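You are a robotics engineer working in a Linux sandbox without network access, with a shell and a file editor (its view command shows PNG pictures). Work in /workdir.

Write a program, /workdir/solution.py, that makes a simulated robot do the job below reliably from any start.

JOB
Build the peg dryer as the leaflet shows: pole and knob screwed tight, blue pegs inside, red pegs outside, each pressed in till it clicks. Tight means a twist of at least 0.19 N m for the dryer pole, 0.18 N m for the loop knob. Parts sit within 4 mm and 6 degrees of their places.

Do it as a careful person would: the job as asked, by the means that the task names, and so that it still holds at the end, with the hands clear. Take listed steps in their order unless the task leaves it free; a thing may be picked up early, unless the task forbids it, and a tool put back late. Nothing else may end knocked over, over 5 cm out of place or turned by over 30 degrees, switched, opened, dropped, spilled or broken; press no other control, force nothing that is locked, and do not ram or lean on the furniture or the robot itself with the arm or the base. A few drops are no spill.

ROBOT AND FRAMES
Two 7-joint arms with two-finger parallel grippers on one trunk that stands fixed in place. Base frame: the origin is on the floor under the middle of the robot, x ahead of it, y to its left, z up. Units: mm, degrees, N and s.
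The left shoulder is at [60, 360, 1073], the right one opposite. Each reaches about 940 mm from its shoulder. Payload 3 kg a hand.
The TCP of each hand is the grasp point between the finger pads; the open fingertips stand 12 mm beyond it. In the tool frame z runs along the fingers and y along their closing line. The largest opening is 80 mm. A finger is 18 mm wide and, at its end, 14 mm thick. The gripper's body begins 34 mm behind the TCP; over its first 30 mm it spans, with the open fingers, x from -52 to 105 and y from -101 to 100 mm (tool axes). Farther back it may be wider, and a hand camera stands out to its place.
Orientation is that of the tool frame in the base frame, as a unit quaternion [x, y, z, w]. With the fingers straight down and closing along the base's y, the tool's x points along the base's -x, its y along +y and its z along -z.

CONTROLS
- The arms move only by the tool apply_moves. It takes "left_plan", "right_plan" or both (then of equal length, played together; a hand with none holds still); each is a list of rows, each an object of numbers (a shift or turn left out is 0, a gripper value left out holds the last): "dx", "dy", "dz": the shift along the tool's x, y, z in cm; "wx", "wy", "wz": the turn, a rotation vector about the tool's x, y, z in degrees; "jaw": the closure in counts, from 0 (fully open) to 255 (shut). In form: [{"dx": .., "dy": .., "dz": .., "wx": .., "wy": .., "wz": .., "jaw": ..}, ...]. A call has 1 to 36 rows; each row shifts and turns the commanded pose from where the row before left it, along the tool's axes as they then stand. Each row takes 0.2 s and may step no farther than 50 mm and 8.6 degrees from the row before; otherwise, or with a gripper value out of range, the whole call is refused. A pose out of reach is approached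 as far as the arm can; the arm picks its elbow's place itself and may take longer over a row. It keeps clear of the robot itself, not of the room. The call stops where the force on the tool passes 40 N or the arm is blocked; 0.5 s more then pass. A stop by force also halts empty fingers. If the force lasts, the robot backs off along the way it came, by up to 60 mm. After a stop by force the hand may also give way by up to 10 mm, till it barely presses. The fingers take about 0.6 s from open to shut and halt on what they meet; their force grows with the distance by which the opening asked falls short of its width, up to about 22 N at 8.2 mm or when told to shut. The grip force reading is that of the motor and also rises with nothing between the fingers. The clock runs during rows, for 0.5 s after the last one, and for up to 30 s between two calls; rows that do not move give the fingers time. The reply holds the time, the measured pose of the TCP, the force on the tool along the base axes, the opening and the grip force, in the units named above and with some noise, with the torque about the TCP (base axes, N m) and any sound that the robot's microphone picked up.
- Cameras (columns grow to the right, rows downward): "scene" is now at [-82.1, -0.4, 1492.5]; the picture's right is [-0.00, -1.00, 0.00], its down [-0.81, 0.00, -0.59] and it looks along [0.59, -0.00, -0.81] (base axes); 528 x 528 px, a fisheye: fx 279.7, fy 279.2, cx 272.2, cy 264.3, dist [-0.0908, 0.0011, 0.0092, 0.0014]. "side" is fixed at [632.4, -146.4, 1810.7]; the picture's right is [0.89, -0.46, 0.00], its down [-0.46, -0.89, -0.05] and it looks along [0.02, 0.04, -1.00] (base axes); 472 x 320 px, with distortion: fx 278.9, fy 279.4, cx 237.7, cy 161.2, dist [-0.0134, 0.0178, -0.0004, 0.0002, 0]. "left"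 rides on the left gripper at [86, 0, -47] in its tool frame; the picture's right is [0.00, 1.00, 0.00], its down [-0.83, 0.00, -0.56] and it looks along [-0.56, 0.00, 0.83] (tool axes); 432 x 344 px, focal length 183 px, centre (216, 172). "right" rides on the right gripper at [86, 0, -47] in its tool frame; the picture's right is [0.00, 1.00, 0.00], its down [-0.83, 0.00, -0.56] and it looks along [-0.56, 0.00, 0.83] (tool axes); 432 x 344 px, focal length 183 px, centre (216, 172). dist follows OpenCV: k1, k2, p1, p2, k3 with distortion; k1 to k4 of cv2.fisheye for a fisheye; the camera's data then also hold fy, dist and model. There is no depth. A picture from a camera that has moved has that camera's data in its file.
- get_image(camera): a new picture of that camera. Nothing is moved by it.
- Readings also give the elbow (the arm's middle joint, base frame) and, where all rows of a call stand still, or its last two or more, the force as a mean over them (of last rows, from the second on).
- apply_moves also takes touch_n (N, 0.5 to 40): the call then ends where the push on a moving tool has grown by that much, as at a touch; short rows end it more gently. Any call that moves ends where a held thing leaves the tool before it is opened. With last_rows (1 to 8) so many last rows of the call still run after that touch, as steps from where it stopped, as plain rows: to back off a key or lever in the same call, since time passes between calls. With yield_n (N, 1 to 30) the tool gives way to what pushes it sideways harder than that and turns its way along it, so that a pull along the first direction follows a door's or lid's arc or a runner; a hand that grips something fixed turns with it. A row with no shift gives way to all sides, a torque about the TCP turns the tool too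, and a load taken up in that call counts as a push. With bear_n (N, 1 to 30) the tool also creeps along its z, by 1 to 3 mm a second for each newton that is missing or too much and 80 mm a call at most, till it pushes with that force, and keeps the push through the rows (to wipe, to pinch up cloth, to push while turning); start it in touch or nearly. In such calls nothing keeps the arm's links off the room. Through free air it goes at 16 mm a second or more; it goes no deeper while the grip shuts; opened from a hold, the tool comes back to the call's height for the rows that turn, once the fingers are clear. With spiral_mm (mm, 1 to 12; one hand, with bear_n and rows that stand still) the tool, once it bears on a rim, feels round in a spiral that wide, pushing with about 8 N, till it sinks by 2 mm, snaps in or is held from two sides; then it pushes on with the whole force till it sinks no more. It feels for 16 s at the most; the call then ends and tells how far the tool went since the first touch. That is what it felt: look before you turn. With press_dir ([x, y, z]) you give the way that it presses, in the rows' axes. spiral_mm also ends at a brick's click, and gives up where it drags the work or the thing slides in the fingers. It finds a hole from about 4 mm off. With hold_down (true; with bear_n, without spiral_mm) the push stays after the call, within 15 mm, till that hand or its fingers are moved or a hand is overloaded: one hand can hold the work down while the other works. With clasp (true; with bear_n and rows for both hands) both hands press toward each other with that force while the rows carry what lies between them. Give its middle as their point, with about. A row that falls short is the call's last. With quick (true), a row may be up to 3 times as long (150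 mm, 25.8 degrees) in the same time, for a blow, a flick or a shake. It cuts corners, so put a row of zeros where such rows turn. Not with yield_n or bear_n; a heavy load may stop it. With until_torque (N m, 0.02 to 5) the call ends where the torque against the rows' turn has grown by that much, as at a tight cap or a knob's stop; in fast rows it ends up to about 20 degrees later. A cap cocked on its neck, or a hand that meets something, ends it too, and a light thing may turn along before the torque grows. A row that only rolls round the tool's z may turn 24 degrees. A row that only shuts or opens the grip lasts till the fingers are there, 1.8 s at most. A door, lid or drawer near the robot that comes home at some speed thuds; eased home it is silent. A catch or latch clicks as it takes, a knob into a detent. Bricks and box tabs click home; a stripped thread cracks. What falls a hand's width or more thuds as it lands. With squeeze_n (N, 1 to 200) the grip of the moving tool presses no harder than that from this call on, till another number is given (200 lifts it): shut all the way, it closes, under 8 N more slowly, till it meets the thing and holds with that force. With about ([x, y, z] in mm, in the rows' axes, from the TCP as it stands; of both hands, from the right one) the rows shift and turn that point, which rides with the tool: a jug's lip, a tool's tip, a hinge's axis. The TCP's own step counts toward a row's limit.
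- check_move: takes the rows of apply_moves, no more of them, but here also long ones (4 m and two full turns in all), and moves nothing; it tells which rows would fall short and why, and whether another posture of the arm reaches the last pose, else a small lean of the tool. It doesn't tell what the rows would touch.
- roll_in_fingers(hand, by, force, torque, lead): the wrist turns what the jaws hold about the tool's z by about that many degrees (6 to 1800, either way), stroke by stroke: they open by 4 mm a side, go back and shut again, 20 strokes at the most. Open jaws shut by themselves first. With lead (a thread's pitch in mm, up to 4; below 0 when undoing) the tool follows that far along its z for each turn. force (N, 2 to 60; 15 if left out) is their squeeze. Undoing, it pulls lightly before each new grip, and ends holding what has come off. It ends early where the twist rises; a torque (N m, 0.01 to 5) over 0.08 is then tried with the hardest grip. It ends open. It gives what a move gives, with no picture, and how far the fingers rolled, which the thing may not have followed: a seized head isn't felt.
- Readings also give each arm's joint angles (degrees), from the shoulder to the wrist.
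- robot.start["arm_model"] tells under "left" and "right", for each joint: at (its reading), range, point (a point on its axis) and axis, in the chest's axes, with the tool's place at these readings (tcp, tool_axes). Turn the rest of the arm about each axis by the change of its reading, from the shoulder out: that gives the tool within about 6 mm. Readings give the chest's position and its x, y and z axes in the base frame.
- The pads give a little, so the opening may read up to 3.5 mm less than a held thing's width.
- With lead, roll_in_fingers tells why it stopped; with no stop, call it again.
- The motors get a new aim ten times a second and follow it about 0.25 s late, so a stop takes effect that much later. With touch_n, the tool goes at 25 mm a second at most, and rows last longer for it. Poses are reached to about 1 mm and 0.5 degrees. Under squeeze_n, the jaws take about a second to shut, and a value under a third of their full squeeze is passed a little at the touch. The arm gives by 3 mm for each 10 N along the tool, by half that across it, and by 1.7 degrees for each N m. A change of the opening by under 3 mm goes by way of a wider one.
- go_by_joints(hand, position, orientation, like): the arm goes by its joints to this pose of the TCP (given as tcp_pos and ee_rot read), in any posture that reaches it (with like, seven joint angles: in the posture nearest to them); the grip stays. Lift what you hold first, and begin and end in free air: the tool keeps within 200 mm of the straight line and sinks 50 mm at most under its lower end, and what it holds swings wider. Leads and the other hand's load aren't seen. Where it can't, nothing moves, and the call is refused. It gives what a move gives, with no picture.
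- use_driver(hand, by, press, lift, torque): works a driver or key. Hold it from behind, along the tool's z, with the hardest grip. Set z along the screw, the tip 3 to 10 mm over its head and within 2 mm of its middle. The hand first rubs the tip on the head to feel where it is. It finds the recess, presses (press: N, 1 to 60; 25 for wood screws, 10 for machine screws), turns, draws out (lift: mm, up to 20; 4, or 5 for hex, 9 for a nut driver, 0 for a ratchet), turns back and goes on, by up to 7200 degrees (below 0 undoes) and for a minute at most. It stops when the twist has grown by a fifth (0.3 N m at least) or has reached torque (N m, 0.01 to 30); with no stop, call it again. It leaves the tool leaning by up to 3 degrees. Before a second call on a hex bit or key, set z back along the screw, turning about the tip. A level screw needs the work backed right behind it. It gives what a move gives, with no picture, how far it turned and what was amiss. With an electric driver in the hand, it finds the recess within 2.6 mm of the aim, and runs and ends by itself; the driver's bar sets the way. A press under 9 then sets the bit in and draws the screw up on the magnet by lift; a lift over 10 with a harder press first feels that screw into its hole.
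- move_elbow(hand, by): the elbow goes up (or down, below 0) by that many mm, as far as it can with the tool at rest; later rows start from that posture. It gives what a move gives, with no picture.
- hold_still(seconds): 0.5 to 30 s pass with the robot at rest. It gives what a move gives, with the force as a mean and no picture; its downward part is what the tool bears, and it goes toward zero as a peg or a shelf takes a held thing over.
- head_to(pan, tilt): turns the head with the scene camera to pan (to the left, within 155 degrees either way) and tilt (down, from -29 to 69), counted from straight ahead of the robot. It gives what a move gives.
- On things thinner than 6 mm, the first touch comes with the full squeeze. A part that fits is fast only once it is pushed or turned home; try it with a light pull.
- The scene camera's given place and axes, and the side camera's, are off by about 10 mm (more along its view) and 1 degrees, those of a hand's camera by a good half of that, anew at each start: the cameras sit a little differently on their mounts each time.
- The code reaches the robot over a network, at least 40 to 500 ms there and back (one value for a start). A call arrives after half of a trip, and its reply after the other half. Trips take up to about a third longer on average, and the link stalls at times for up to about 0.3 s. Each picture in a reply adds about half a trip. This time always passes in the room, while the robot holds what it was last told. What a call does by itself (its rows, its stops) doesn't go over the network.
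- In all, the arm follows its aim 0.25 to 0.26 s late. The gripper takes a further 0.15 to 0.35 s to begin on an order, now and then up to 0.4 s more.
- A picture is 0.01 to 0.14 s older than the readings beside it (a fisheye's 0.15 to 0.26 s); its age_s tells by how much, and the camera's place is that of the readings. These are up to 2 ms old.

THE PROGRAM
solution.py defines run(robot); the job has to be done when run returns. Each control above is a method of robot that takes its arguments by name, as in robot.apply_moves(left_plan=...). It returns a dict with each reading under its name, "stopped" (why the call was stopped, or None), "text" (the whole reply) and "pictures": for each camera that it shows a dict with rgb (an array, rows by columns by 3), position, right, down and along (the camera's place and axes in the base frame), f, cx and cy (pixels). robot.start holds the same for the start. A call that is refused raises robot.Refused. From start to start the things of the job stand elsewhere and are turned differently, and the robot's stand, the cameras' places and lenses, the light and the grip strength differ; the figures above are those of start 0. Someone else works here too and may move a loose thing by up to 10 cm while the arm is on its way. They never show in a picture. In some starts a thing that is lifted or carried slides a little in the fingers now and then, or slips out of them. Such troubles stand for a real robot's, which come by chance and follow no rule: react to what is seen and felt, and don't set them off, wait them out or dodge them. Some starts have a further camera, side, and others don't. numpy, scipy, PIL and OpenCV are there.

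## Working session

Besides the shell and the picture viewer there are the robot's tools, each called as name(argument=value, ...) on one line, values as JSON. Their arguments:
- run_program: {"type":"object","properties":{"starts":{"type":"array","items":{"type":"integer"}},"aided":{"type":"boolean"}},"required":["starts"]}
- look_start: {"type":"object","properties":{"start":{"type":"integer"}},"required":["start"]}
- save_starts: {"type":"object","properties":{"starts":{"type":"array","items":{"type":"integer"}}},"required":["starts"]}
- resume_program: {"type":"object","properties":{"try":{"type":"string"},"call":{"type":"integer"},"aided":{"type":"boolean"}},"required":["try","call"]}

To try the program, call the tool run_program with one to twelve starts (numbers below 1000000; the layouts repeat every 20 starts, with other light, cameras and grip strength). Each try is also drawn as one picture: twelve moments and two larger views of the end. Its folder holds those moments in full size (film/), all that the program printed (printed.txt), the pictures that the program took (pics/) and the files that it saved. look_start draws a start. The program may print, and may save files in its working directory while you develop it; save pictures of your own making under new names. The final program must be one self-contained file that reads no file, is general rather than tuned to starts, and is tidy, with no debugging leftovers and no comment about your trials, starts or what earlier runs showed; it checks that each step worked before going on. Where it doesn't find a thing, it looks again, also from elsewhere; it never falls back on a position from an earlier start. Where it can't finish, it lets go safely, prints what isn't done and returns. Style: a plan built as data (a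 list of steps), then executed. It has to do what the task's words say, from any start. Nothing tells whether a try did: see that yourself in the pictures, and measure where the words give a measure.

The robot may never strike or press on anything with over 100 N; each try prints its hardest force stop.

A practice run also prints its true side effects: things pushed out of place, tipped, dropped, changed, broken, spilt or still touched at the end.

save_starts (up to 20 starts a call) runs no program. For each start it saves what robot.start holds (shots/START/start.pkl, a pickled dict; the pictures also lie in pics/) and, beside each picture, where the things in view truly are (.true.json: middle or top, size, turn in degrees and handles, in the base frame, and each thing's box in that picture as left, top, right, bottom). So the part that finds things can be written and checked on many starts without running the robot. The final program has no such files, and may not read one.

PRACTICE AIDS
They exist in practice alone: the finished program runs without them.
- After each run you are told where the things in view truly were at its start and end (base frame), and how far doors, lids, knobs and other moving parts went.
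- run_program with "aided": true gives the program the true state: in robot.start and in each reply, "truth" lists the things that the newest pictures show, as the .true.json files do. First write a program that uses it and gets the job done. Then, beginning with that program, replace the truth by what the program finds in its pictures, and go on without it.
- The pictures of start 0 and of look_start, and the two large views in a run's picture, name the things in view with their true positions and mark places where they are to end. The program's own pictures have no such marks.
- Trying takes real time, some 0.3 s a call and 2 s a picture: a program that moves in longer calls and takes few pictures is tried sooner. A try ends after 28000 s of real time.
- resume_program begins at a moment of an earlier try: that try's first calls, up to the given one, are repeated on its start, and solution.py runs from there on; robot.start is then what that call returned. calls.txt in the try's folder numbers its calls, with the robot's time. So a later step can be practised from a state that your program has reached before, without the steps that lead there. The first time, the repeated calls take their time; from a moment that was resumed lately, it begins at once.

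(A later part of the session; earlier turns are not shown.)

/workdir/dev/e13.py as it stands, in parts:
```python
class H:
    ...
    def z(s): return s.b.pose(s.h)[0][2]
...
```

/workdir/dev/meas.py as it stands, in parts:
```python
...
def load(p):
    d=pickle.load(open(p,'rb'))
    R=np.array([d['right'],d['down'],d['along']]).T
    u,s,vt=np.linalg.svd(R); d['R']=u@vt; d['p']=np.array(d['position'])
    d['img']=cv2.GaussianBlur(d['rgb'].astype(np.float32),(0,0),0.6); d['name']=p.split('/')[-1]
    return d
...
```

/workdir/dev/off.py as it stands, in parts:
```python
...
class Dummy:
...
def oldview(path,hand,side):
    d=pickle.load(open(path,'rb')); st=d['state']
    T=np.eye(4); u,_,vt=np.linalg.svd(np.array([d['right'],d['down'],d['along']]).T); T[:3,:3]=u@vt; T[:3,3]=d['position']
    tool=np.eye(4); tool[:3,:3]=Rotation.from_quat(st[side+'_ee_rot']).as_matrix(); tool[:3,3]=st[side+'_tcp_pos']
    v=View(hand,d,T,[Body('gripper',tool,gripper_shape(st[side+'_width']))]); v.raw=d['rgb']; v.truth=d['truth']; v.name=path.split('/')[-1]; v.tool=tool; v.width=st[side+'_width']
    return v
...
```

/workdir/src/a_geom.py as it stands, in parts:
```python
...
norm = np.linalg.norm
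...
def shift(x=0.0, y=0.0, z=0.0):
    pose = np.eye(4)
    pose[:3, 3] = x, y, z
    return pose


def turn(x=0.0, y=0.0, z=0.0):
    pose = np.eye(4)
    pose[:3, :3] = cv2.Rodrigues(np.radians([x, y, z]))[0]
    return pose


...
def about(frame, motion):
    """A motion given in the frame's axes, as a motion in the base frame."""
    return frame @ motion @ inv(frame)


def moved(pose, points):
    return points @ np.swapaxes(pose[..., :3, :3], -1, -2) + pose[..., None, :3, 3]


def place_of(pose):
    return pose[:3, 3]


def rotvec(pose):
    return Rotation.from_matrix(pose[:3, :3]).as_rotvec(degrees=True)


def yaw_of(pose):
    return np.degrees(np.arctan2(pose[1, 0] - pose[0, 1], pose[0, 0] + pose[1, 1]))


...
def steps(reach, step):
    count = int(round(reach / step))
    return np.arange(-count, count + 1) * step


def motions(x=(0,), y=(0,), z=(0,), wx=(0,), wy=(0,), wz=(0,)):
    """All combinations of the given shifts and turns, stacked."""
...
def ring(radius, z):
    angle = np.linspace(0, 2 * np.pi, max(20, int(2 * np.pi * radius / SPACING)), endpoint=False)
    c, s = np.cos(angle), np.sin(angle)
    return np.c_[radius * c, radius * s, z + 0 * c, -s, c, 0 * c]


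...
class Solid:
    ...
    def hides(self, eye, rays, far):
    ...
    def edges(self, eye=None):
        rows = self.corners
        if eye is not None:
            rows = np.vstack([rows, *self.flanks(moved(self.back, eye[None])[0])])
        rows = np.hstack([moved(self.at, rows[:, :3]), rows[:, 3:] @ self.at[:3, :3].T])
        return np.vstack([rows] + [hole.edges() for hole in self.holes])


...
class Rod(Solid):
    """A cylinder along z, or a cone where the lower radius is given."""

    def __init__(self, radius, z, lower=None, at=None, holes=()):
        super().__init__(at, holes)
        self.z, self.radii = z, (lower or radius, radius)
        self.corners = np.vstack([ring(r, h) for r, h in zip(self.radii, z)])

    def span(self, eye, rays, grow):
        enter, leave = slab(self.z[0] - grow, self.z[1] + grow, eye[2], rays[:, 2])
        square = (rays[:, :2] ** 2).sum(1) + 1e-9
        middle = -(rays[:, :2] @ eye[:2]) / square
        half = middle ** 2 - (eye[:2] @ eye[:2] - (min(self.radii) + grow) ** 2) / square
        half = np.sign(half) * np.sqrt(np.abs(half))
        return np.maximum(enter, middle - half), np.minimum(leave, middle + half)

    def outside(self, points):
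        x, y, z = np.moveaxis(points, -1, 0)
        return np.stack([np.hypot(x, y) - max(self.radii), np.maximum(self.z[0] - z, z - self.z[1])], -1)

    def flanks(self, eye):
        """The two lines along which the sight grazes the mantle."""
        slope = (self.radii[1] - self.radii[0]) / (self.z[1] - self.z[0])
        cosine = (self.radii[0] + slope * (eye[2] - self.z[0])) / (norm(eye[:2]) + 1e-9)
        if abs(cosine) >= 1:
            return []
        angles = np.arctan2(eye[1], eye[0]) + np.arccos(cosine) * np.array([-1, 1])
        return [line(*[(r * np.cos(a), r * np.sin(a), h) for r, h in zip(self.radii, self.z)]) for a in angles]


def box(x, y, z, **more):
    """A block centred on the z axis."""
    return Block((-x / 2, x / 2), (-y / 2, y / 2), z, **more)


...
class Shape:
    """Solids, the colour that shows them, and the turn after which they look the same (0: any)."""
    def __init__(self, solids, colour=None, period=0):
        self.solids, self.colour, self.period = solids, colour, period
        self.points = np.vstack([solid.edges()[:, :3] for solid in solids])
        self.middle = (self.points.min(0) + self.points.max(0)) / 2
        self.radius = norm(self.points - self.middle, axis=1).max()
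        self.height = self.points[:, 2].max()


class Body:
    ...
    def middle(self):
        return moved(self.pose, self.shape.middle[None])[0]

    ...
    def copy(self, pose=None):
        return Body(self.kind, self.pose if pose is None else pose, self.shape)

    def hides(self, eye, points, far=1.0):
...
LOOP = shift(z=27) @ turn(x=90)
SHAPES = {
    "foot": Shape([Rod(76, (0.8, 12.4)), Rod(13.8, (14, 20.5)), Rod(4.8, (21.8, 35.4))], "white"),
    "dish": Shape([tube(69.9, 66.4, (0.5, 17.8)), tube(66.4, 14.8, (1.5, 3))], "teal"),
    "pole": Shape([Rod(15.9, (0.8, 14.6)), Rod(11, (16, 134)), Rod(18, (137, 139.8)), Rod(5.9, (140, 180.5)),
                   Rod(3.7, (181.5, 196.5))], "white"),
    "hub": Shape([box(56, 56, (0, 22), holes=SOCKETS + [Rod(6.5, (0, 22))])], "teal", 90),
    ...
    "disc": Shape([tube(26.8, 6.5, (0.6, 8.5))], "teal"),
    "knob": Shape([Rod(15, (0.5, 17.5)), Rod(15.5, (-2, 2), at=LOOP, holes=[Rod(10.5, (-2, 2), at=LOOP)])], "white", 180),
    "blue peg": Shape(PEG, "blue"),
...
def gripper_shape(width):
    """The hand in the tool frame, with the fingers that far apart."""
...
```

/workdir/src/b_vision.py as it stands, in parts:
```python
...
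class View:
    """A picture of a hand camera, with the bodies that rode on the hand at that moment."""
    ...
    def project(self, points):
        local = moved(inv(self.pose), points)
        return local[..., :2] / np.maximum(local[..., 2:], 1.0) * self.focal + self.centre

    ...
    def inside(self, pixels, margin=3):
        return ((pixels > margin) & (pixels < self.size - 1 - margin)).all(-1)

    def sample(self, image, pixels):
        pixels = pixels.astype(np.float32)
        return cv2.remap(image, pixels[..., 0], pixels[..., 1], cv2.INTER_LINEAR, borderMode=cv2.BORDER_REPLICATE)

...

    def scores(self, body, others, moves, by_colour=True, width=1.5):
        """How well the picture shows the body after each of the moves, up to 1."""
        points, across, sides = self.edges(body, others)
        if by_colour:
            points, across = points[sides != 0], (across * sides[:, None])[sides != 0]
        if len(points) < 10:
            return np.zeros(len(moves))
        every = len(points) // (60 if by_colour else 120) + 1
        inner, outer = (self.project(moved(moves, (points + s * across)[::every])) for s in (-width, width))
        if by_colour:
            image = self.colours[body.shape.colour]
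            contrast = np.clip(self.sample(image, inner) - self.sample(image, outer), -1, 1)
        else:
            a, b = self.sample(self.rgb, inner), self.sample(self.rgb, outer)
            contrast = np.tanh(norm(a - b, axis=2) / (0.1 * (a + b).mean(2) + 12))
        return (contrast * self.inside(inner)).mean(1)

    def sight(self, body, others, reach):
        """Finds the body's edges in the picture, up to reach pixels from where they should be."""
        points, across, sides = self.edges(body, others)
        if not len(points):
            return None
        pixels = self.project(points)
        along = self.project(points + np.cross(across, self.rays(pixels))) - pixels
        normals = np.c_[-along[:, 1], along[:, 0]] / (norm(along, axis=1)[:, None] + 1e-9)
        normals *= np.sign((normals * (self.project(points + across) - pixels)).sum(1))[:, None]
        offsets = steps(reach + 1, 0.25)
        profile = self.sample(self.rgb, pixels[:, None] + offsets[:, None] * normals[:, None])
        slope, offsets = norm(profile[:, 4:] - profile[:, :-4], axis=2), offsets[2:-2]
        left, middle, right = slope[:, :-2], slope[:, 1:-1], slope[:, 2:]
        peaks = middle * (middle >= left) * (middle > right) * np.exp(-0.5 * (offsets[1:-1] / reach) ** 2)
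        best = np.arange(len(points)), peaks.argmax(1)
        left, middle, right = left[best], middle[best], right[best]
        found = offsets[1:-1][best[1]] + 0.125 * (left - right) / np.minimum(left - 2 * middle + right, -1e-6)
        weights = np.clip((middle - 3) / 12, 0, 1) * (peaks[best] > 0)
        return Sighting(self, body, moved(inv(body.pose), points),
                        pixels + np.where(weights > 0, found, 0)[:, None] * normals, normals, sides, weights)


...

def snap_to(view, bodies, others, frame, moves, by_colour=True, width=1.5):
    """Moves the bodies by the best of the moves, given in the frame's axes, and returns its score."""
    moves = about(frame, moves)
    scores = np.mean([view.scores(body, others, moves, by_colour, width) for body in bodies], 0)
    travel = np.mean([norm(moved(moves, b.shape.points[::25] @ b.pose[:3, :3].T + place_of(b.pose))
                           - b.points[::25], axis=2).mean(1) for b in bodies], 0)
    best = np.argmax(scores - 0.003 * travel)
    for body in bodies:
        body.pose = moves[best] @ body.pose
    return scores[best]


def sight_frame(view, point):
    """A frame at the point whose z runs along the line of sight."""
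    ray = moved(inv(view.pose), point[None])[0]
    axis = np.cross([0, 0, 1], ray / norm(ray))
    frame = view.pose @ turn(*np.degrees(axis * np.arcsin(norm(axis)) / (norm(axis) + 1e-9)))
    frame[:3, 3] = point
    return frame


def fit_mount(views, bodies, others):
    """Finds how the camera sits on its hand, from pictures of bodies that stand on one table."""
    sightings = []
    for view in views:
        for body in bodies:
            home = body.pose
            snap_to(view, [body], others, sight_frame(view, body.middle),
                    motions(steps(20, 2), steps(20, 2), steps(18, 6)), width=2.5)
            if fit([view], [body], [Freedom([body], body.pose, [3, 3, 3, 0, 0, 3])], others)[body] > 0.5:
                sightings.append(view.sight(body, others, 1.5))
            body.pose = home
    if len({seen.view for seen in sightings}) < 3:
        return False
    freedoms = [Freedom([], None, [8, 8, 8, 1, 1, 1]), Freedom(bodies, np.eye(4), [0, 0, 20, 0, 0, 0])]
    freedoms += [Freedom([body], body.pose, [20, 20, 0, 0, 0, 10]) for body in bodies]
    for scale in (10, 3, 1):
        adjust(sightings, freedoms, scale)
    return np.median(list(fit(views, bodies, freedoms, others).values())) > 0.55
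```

View /workdir/pics/a.png

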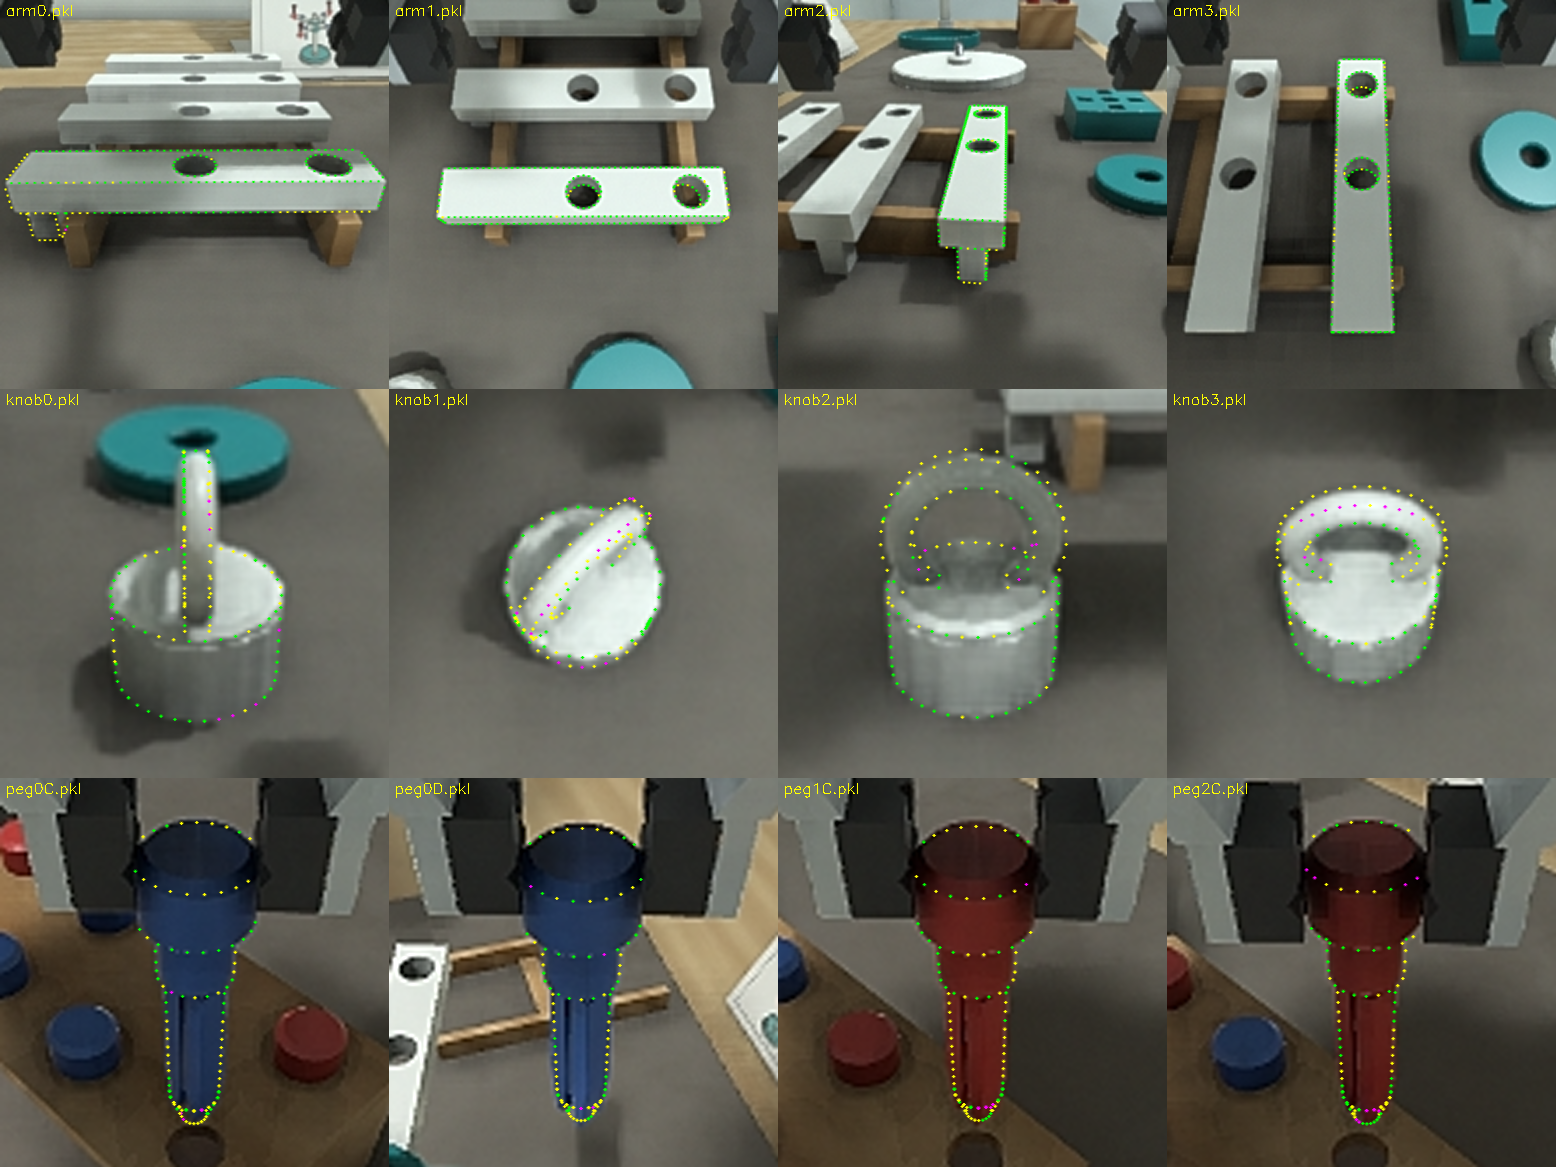

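```bash
cd /workdir; python3 - <<'EOF'
p='src/a_geom.py'; s=open(p).read()
s=s.replace('''    """A cylinder along z, or a cone where the lower radius is given."""

    def __init__(self, radius, z, lower=None, at=None, holes=()):
        super().__init__(at, holes)
        self.z, self.radii = z, (lower or radius, radius)
        self.corners = np.vstack([ring(r, h) for r, h in zip(self.radii, z)])
''','''    """A cylinder along z, or a cone where the lower radius is given.  Rims are the ends that show as edges."""

    def __init__(self, radius, z, lower=None, at=None, holes=(), rims=(0, 1)):
        super().__init__(at, holes)
        self.z, self.radii = z, (lower or radius, radius)
        self.corners = np.vstack([np.zeros((0, 6))] + [ring(self.radii[end], z[end]) for end in rims])
''')
s=s.replace('''        self.points = np.vstack([solid.edges()[:, :3] for solid in solids])
''','''        self.points = np.vstack([solid.edges(eye)[:, :3] for solid in solids for eye in np.eye(3)[:2] * 1e3])
        self.points = self.points[np.unique(np.round(self.points / 3), axis=0, return_index=True)[1]]
''')
a=s.index('PEG = ['); b=s.index('SHAPES = {')
s=s[:a]+'''PEG = [Rod(6, (0, 7), lower=3.2, rims=[0]), Rod(6, (7, 42), rims=[]), Rod(6.9, (41.7, 54)), Rod(10, (54, 64.3)),
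       Rod(8.5, (64.3, 66), lower=10, rims=[1])]
SOCKETS = [box(10.8, 10.8, (0, 22), at=turn(z=a) @ shift(18)) for a in (0, 90, 180, 270)]
LOOP = [Rod(3, (-4, 4), at=shift(z=27) @ turn(y=a) @ shift(12.2), rims=[]) for a in range(-216, 37, 36)]
'''+s[b:]
s=s.replace('''Shape([Rod(15, (0.5, 17.5)), Rod(15.5, (-2, 2), at=LOOP, holes=[Rod(10.5, (-2, 2), at=LOOP)])], "white", 180)''','''Shape([Rod(15.1, (0.8, 17.8))] + LOOP, "white", 180)''')
open(p,'w').write(s)
p='src/b_vision.py'; s=open(p).read()
a=s.index('    def scores('); b=s.index('    def sight(')
s=s[:a]+'''    def scores(self, body, others, moves, width, by_colour=True):
        """How well the picture shows the body after each of the moves (up to 1), judged by the contrast
        width mm to both sides of its edges: in its own colour along the outline, or in any colour."""
        points, across, sides = self.edges(body, others)
        if by_colour:
            points, across = points[sides != 0], (across * sides[:, None])[sides != 0]
        if len(points) < 10:
            return np.zeros(len(moves))
        across = across * np.maximum(1.3, width / norm(across, axis=1))[:, None]
        every = len(points) // (60 if by_colour else 120) + 1
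        inner, outer = (self.project(moved(moves, (points + s * across)[::every])) for s in (-1, 1))
        if by_colour:
            image = self.colours[body.shape.colour]
            contrast = np.clip(self.sample(image, inner) - self.sample(image, outer), -1, 1)
        else:
            a, b = self.sample(self.rgb, inner), self.sample(self.rgb, outer)
            contrast = np.tanh(norm(a - b, axis=2) / (0.1 * (a + b).mean(2) + 12))
        return (contrast * self.inside(inner)).mean(1)

    def shows(self, body, others):
        """The share of the body that is in the picture and not behind anything else."""
        points, eye = body.points[::4], place_of(self.pose)
        seen = self.inside(self.project(points))
        for other in [*others, *self.riders]:
            if other is not body:
                seen &= ~other.hides(eye, points)
        return seen.mean()

'''+s[b:]
a=s.index('def snap_to('); b=s.index('def sight_frame(')
s=s[:a]+'''def snap_to(views, bodies, others, frame, moves, width, by_colour=True):
    """Moves the bodies by the best of the moves, given in the frame's axes, and returns its score."""
    moves = about(frame, moves)
    scores = np.mean([view.scores(body, others, moves, width, by_colour) for view in views for body in bodies], 0)
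    points = np.vstack([body.points[::20] for body in bodies])
    best = np.argmax(scores - 0.002 * norm(moved(moves, points) - points, axis=2).mean(1))
    for body in bodies:
        body.pose = moves[best] @ body.pose
    return scores[best]


'''+s[b:]
s=s.replace('''snap_to(view, [body], others, sight_frame(view, body.middle),
                    motions(steps(20, 2), steps(20, 2), steps(18, 6)), width=2.5)''','''snap_to([view], [body], others, sight_frame(view, body.middle),
                    motions(steps(20, 2), steps(20, 2), steps(18, 6)), 2)''')
s+='''def search(views, kind, rests, spots, others, tile=60):
    """Bodies of a kind that the pictures show near the spots, with their scores, best first.
    A rest is a pose in which such a body may lie at the origin, and the turn after which that repeats."""
    shape, guesses = SHAPES[kind], []
    patch = np.array([[x, y, 0] for x in steps(40, 5) for y in steps(40, 5)])
    for view, (rest, period), spot in itertools.product(views[:2], rests, spots):
        pixels = view.project(patch + [*spot, place_of(rest)[2] + shape.middle @ rest[2, :3]])
        tint = view.sample(view.colours[shape.colour], pixels[None])[0][view.inside(pixels)]
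        if len(tint) < 30 or np.ptp(tint) < 1 or (shape.colour != "white" and tint.max() < 0.8):
            continue
        moves = motions(steps(tile / 2, 5), steps(tile / 2, 5), wz=steps(18 * (period > 0), 9))
        for yaw in np.arange(0, max(period, 1), 45):
            body = Body(kind, shift(*spot) @ turn(z=yaw) @ rest)
            guesses.append((snap_to([view], [body], others, shift(*spot), moves, 4), body, period))
    found = []
    for score, body, period in sorted(guesses, key=lambda guess: -guess[0])[:40]:
        showing = [view for view in views if view.shows(body, others) > 0.5 * max(v.shows(body, others) for v in views)]
        if score > 0.35 and showing:
            frame = shift(*body.middle)
            snap_to(showing, [body], others, frame, motions(steps(6, 1.5), steps(6, 1.5), wz=steps(6 * (period > 0), 2)), 2)
            score = np.mean([snap_to([view], [body.copy()], others, frame, motions(steps(3, 1), steps(3, 1)), 1.5)
                             for view in showing])
            found.append((score, body))
    return sorted(found, key=lambda item: -item[0])


'''
open(p,'w').write(s)
EOF
cat > dev/t5.py <<'EOF'
exec(open('dev/off.py').read())
import json
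def startview(k,side):
    st=pickle.load(open('shots/%d/start.pkl'%k,'rb')); d=st['pictures'][side]
    T=np.eye(4); u,_,vt=np.linalg.svd(np.array([d['right'],d['down'],d['along']]).T); T[:3,:3]=u@vt; T[:3,3]=d['position']
    tool=np.eye(4); tool[:3,:3]=Rotation.from_quat(st[side+'_ee_rot']).as_matrix(); tool[:3,3]=st[side+'_tcp_pos']
    v=View(Dummy(),d,T,[Body('gripper',tool,gripper_shape(80))]); v.raw=d['rgb']; v.name='%d %s'%(k,side); v.tool=tool
    v.truth=json.load(open('shots/%d/pics/000_%s.true.json'%(k,side)))['things']; return v
names={'foot':'weighted foot','dish':'drip dish','pole':'dryer pole','hub':'square hub','arm':'dryer arm','disc':'lock disc','knob':'loop knob','blue peg':'fork peg','red peg':'fork peg'}
lift={'pole':8,'arm':3,'blue peg':8,'red peg':8}
if __name__=='__main__':
  for k in map(int,sys.argv[1:]):
    for side,kinds,sy in (('left',['hub','disc','arm','knob'],360),('right',['foot','dish','pole','blue peg','red peg'],-360)):
        v=startview(k,side); print(v.name,place_of(v.tool))
        spots=[(x,y) for x in range(540,960,60) for y in range(-600,601,60) if np.hypot(x-60,y-sy)<880]
        for kind in kinds:
            t=time.time(); sh=SHAPES[kind]
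            O=[Body('rack',shift(700,0,749),Shape([box(600,1400,(0,62))]))] if 'peg' in kind else []
            f=search([v],kind,[(shift(z=749+lift.get(kind,0))@shift(*(-sh.middle[:2])),min(sh.period,180))],spots,O)
            out=[]; kept=[]
            for s,b in f:
                if any(norm(b.middle-c.middle)<18 for c in kept): continue
                kept.append(b); e=min([norm(b.middle[:2]-x['centre'][:2]) for x in v.truth if x['name']==names[kind]]+[999])
                out.append('%.2f%s'%(s,'(%d)'%e if e<30 else '@%d,%d'%tuple(b.middle[:2])))
            print('   %-8s %.1fs'%(kind,time.time()-t),*out[:7])
EOF
python3 dev/t5.py 0 1 2 3 5 7
```

```text
0 left [ 667.4  183.2 1081.5]
   hub      0.2s 0.63(2) 0.23@630,218
   disc     0.0s 1.00(0) 0.50@630,128
   arm      2.3s 0.91(2) 0.91(1) 0.90(0) 0.89(0) 0.87@523,170 0.85@523,130 0.79@522,295
   knob     2.1s 1.00(1) 0.76@776,265 0.75@725,195 0.74@825,265 0.73@780,195 0.73@722,264 0.73@725,220
0 right [ 436.5 -338.3 1035.6]
   foot     0.5s 0.91(8) 0.43@800,90 0.39@927,-153 0.38@766,-301 0.35@773,-128 0.23@804,-125
   dish     0.3s 0.95(4) 0.51@586,126
   pole     0.6s 0.75(2) 0.55@783,6 0.52@900,-426 0.52@770,-406 0.44@694,-64 0.38@720,-95 0.35@895,-305
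   blue peg 0.1s 1.00(9) 1.00(8) 1.00@670,-283 0.42@620,-238
   red peg  0.1s 1.00(6) 1.00@623,-238 0.99(6) 0.99(6) 0.74@723,-280 0.30@710,-218
1 left [ 616.7  174.1 1024.4]
   hub      0.2s 0.67(1) 0.23@628,235
   disc     0.1s 0.99(2) 0.44@624,143
   arm      2.9s 0.91(3) 0.89(6) 0.88(4) 0.71(3) 0.60(18) 0.60@678,-253 0.57(19)
   knob     2.7s 0.88(3) 0.73@715,210 0.69@936,448 0.64@715,280 0.63@765,208 0.63@715,232 0.63@766,308
1 right [ 594.4 -298.8 1011.1]
   foot     0.4s 0.95(6)
   dish     0.2s 1.00(8)
   pole     0.9s 0.76(17) 0.53@870,-581 0.45@778,-386 0.42@888,-423 0.40@508,-475 0.38@885,-531 0.35@901,-255
   blue peg 0.2s 1.00@660,-272 1.00(10) 1.00(9) 1.00(9) 0.43(7)
   red peg  0.2s 1.00@616,-228 1.00(8) 1.00(9) 1.00(9) 0.87@745,-264 0.33@715,-208
2 left [ 620.5  179.2 1022.7]
   hub      0.5s 0.72(6) 0.25@631,246
   disc     0.1s 0.99(3) 0.43@621,145
   arm      2.6s 0.91(6) 0.91(6) 0.91(6) 0.88(8) 0.62(20) 0.61(22) 0.58@705,213
   knob     2.1s 0.92(7) 0.73@713,211 0.67@763,281 0.66@711,311 0.65@766,210 0.65@713,282 0.64@713,235
2 right [ 478.9 -373.6 1038.1]
   foot     0.3s 1.00(2) 0.37@750,-120
   dish     0.1s 1.00(8)
   pole     0.4s 0.88(12) 0.79@804,-101 0.52@748,-400 0.51@919,-411 0.38@712,-213 0.38@696,-396 0.36@930,-150
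   blue peg 0.1s 1.00(6) 1.00(7) 1.00(5) 1.00@643,-270 0.49@557,-362 0.43@558,-322 0.35@553,-253
   red peg  0.1s 1.00@598,-226 1.00(7) 1.00(6) 1.00(8) 0.85@713,-280 0.40@558,-250 0.38@705,-214
3 left [ 613.   138.6 1068.3]
   hub      0.3s 0.58(1) 0.24@633,224
   disc     0.1s 1.00(6) 0.53@622,126
   arm      2.4s 0.95(7) 0.94(6) 0.93(5) 0.89(10) 0.59@763,186 0.56@712,190 0.54@814,280
   knob     2.1s 0.97(5) 0.73@720,285 0.72@716,190 0.72@718,215 0.71@770,283 0.69@771,214 0.68@770,190
3 right [ 463.  -372.6 1030.7]
   foot     0.3s 0.99(10) 0.34@782,-131
   dish     0.2s 0.99(5) 0.45@595,123
   pole     0.4s 0.82(5) 0.52@873,-423 0.48@754,-413 0.39@885,-246 0.34@756,-207 0.34@675,-300 0.32@690,-405
   blue peg 0.1s 1.00(2) 1.00@653,-283 1.00(5) 0.46@610,-240 0.29(1) 0.27(6)
   red peg  0.1s 1.00(1) 1.00@610,-238 1.00(3) 1.00(5) 0.83@716,-291 0.38@703,-351 0.38@699,-231
5 left [ 625.1  152.  1050.7]
   hub      0.2s 0.69(7) 0.28@646,231
   disc     0.0s 1.00(8) 0.47@635,129
   arm      2.6s 0.93(13) 0.93(12) 0.92(13) 0.90(12) 0.64(19) 0.64(20) 0.60(21)
   knob     2.1s 0.97(9) 0.75@731,196 0.72@783,267 0.70@733,221 0.69@728,295 0.69@786,198 0.65@783,300
5 right [ 585.8 -370.1 1001.6]
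   foot     0.3s 0.99(19)
   dish     0.1s 1.00(13)
   pole     0.4s 0.72(9) 0.50@876,-181 0.45@800,-403 0.42@715,-237 0.42@757,-214
   blue peg 0.1s 1.00(13) 1.00@687,-278 1.00(13) 0.49@640,-235
   red peg  0.1s 1.00@641,-233 1.00(13) 1.00(11) 1.00(10)
7 left [ 619.4  141.7 1008.8]
   hub      0.2s 0.57(4) 0.32@636,239
   disc     0.1s 0.97(3) 0.39@615,143 0.30@633,136
   arm      2.8s 0.93(1) 0.92(2) 0.91(1) 0.86(4) 0.67(19) 0.67(21) 0.61(20)
   knob     2.5s 0.94(9) 0.76@717,205 0.67@771,205 0.67@720,231 0.67@720,282 0.64@772,309 0.63@828,310
7 right [ 495.8 -259.4  996. ]
   foot     0.4s 0.79(8) 0.40@918,-498 0.36@833,-470 0.34@573,-453 0.33@756,-305 0.32@826,-396 0.30@782,-390
   dish     0.2s 0.96(6) 0.46@588,123 0.33@614,161
   pole     0.4s 0.78(14) 0.57@879,-422 0.49@812,-65 0.49@768,-96 0.42@786,-493 0.40@896,-251 0.40@759,-380
   blue peg 0.1s 1.00(6) 1.00(4) 1.00@661,-273 1.00(4)
   red peg  0.1s 1.00@618,-230 1.00(6) 1.00(5) 1.00(4) 0.74@717,-256 0.38@710,-316 0.35@710,-198
```

```bash
cd /workdir; cat > dev/t6.py <<'EOF'
exec(open('dev/off.py').read())
st=pickle.load(open('shots/3/start.pkl','rb')); print(st.keys()); print({k:v for k,v in st.items() if k not in('pictures','arm_model','text')}); print({k:v for k,v in st['pictures']['left'].items() if k!='rgb'})
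print(st['arm_model']['left'])
C=np.eye(4); C[:3,:3]=np.array([[0,1,0],[-.8271,0,-.5621],[-.5621,0,.8271]]).T; C[:3,3]=85.8,0,-47.45
for f in sorted(glob.glob('runs/016_start6/*.pkl'))[::3]:
    side='right' if ('peg' in f or 'cross' in f) else 'left'
    v=oldview(f,Dummy(),side); T=v.nominal@inv(C); print(v.name,side,place_of(T)-place_of(v.tool),rotvec(inv(v.tool)@T),'yaw %.0f'%yaw_of(v.tool@turn(y=180)))
for k in range(20):
    st=pickle.load(open('shots/%d/start.pkl'%k,'rb')); print(k,[st[x] for x in st if 'chest' in x and 'pos' in x],st['pictures']['left']['f'],st['pictures']['right']['f'],end=' | ')
EOF
python3 dev/t6.py; grep -n "heard\|left the tool" runs/*/printed.txt | head -5 | cut -c1-300; grep -n "tight" runs/016_start6/printed.txt | cut -c1-220
```

```text
dict_keys(['stopped', 'text', 'time', 'left_tcp_pos', 'left_ee_rot', 'left_ft_force', 'left_torque', 'left_width', 'left_grip_force', 'left_joint angles', 'left_elbow', 'right_tcp_pos', 'right_ee_rot', 'right_ft_force', 'right_torque', 'right_width', 'right_grip_force', 'right_joint angles', 'right_elbow', 'chest position', 'chest axes', 'head pan, tilt', 'pictures', 'arm_model'])
{'stopped': None, 'time': 0.0, 'left_tcp_pos': [613.0, 138.6, 1068.3], 'left_ee_rot': [0.0, 1.0, 0.0, 0.0], 'left_ft_force': [-0.6, -0.4, 0.2], 'left_torque': [-0.01, 0.02, 0.05], 'left_width': 80.1, 'left_grip_force': 0.0, 'left_joint angles': [17.7, 8.3, 4.3, 108.3, -0.7, 63.4, 22.3], 'left_elbow': [178.2, 313.4, 1374.3], 'right_tcp_pos': [463.0, -372.6, 1030.7], 'right_ee_rot': [0.0, 1.0, 0.0, 0.0], 'right_ft_force': [0.3, -0.4, 0.1], 'right_torque': [0.02, 0.01, -0.01], 'right_width': 80.2, 'right_grip_force': 0.0, 'right_joint angles': [-2.3, -22.4, 0.5, 148.4, 0.2, 54.0, -2.0], 'right_elbow': [18.7, -359.5, 1398.3], 'chest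 position': [0.0, 0.0, 1073.1], 'chest axes': [[1.0, 0.0, 0.0], [0.0, 1.0, 0.0], [0.0, 0.0, 1.0]], 'head pan, tilt': [-6.4, 38.5]}
{'position': array([ 527.7,  137.9, 1115.7]), 'right': array([-0.,  1., -0.]), 'down': array([0.83, 0.  , 0.56]), 'along': array([ 0.56,  0.  , -0.83]), 'f': 182.9, 'cx': 216.0, 'cy': 172.0, 'age_s': 0.046}
{'at': [17.74, 8.34, 4.31, 108.32, -0.7, 63.35, 22.32], 'range': [[-164.0, 164.0], [-99.0, 99.0], [-164.0, 164.0], [6.0, 174.0], [-164.0, 164.0], [-33.0, 179.0], [-209.0, 119.0]], 'point': [[60.0, 360.0, 0.0], [60.0, 360.0, 0.0], [103.7, 346.0, 312.7], [179.3, 315.3, 300.7], [531.4, 171.9, 202.3], [531.4, 171.9, 202.3], [612.9, 138.5, 95.3]], 'axis': [[0.0, 0.0, -1.0], [0.3046, 0.9525, 0.0], [-0.1382, 0.0442, -0.9894], [0.3746, 0.9271, -0.0109], [-0.8269, 0.3394, 0.4484], [0.3797, 0.9251, 0.0], [-0.0001, 0.0001, 1.0]], 'slides': [False, False, False, False, False, False, False], 'tcp': [612.9, 138.5, -4.7], 'tool_axes': [[-1.0, -0.0001, -0.0001], [-0.0001, 1.0, -0.0001], [0.0001, -0.0001, -1.0]]}
arm0A.pkl left [-0.31  0.98 -0.04] [-0.14  0.05  0.09] yaw -90
arm0H.pkl left [-0.1   0.92 -0.86] [0.01 0.01 0.05] yaw -19
arm1A.pkl left [-0.11  0.96 -0.19] [-0.12 -0.01  0.07] yaw -90
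arm1H.pkl left [ 0.78  1.07 -0.41] [-0.05 -0.   -0.05] yaw 162
arm2A.pkl left [-0.09  0.97 -0.41] [-0.13  0.09 -0.01] yaw -90
arm2H.pkl left [-0.11  0.92 -0.38] [-0.05  0.02  0.03] yaw -108
arm3A.pkl left [-0.07  0.97 -0.56] [-0.02 -0.06  0.09] yaw -91
arm3H.pkl left [ 0.29  1.1  -0.29] [ 0.   -0.02  0.  ] yaw 71
cross0.pkl right [ 0.59 -0.45 -0.16] [ 0.02 -0.09 -0.21] yaw 20
discD.pkl left [-0.34  0.42 -1.39] [0.14 0.03 0.2 ] yaw -20
discH.pkl left [ 0.2   0.66 -0.18] [ 0.06 -0.02  0.08] yaw -20
knobD.pkl left [ 0.06  1.12 -0.04] [ 0.08 -0.07  0.11] yaw 75
knobH.pkl left [-0.08  0.75 -0.21] [-0.04  0.04  0.06] yaw -136
peg0B.pkl right [-0.21 -0.52  0.55] [-0.04 -0.1  -0.06] yaw 45
peg0E.pkl right [ 0.37 -0.66  0.29] [ 0.05 -0.    0.04] yaw 72
peg0H.pkl right [ 0.18 -0.51  0.59] [0.01 0.02 0.02] yaw 72
peg1C.pkl right [-0.35 -0.85  0.11] [ 0.04 -0.06 -0.01] yaw 45
peg1F.pkl right [ 0.17 -0.54  0.17] [0.05 0.01 0.02] yaw 72
peg2A.pkl right [ 0.03 -0.78 -0.33] [ 0.1  -0.12 -0.03] yaw 45
peg2D.pkl right [ 0.1  -0.69  0.24] [ 0.01 -0.06  0.09] yaw 72
peg2G.pkl right [ 0.23 -0.77  0.03] [0.07 0.01 0.07] yaw 72
0 [[0.0, -0.0, 1073.0]] 182.9 182.9 | 1 [[0.1, -0.1, 1072.9]] 182.9 182.9 | 2 [[0.2, 0.1, 1072.8]] 182.9 182.9 | 3 [[0.0, 0.0, 1073.1]] 182.9 182.9 | 4 [[0.1, 0.1, 1073.0]] 182.9 182.9 | 5 [[-0.1, -0.1, 1073.0]] 182.9 182.9 | 6 [[0.1, 0.1, 1073.1]] 182.9 182.9 | 7 [[-0.1, 0.1, 1073.0]] 182.9 182.9 | 8 [[0.1, -0.0, 1073.0]] 182.9 182.9 | 9 [[0.1, 0.1, 1073.0]] 182.9 182.9 | 10 [[-0.2, -0.0, 1072.9]] 182.9 182.9 | 11 [[0.1, -0.1, 1073.0]] 182.9 182.9 | 12 [[0.0, -0.1, 1073.1]] 182.9 182.9 | 13 [[0.0, -0.0, 1073.0]] 182.9 182.9 | 14 [[0.0, -0.1, 1073.2]] 182.9 182.9 | 15 [[0.2, -0.1, 1073.0]] 182.9 182.9 | 16 [[-0.1, 0.0, 1073.1]] 182.9 182.9 | 17 [[-0.2, 0.0, 1073.1]] 182.9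 182.9 | 18 [[0.1, -0.0, 1072.8]] 182.9 182.9 | 19 [[0.0, 0.1, 1072.9]] 182.9 182.9 | runs/014_start6/printed.txt:64:     >> stopped in row 2 (left hand): the held thing left the tool; the commanded pose is now the measured one
runs/016_start6/printed.txt:203:     >> heard: snap
runs/016_start6/printed.txt:336:     >> heard: snap
153:tight | t 495.6 left [664.3, -30.9, 966.4] rv [-3.000e-01  1.000e-01 -1.177e+02] F [0.2, -1.0, -0.4] T [0.06, -0.01, 0.08] w 28.9 g 23.8 
154:tight | t 496.4 left [664.2, -30.9, 966.4] rv [-1.0e-01  1.0e-01 -1.2e+02] F [0.5, -0.3, 0.1] T [0.02, -0.02, 0.07] w 28.9 g 24.6 
159:tight | t 497.4 left [664.2, -31.0, 966.4] rv [-3.000e-01  1.000e-01 -1.219e+02] F [-0.2, -0.3, -0.2] T [0.02, -0.02, 0.07] w 28.9 g 23.8 
160:tight | t 498.3 left [664.2, -31.0, 966.4] rv [-3.000e-01  1.000e-01 -1.238e+02] F [-0.2, 0.7, 0.3] T [-0.02, 0.01, 0.13] w 28.9 g 24.2 
165:tight | t 499.3 left [664.2, -30.9, 966.4] rv [-3.000e-01  1.000e-01 -1.259e+02] F [0.0, 0.4, 0.5] T [-0.02, -0.03, 0.07] w 28.9 g 24.3 
166:tight | t 500.1 left [664.2, -30.9, 966.4] rv [-3.000e-01  1.000e-01 -1.279e+02] F [-0.2, -0.8, 0.1] T [0.01, 0.0, 0.11] w 28.9 g 24.2 
171:tight | t 501.1 left [664.2, -30.8, 966.4] rv [-1.000e-01  1.000e-01 -1.299e+02] F [-0.4, 0.0, 0.3] T [0.02, 0.02, 0.13] w 28.9 g 24.1 
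172:tight | t 502.0 left [664.1, -30.8, 966.4] rv [-3.000e-01  1.000e-01 -1.318e+02] F [-0.7, -0.3, 0.3] T [0.01, 0.01, 0.16] w 28.9 g 24.0 
177:tight | t 503.0 left [664.1, -30.9, 966.3] rv [-1.000e-01  1.000e-01 -1.338e+02] F [0.3, 0.5, -0.3] T [0.04, 0.03, 0.21] w 28.9 g 23.8 
178:tight | t 503.8 left [664.0, -30.9, 966.3] rv [-1.000e-01  3.000e-01 -1.358e+02] F [0.3, 0.1, 0.5] T [0.01, 0.02, 0.16] w 28.9 g 24.8 
```

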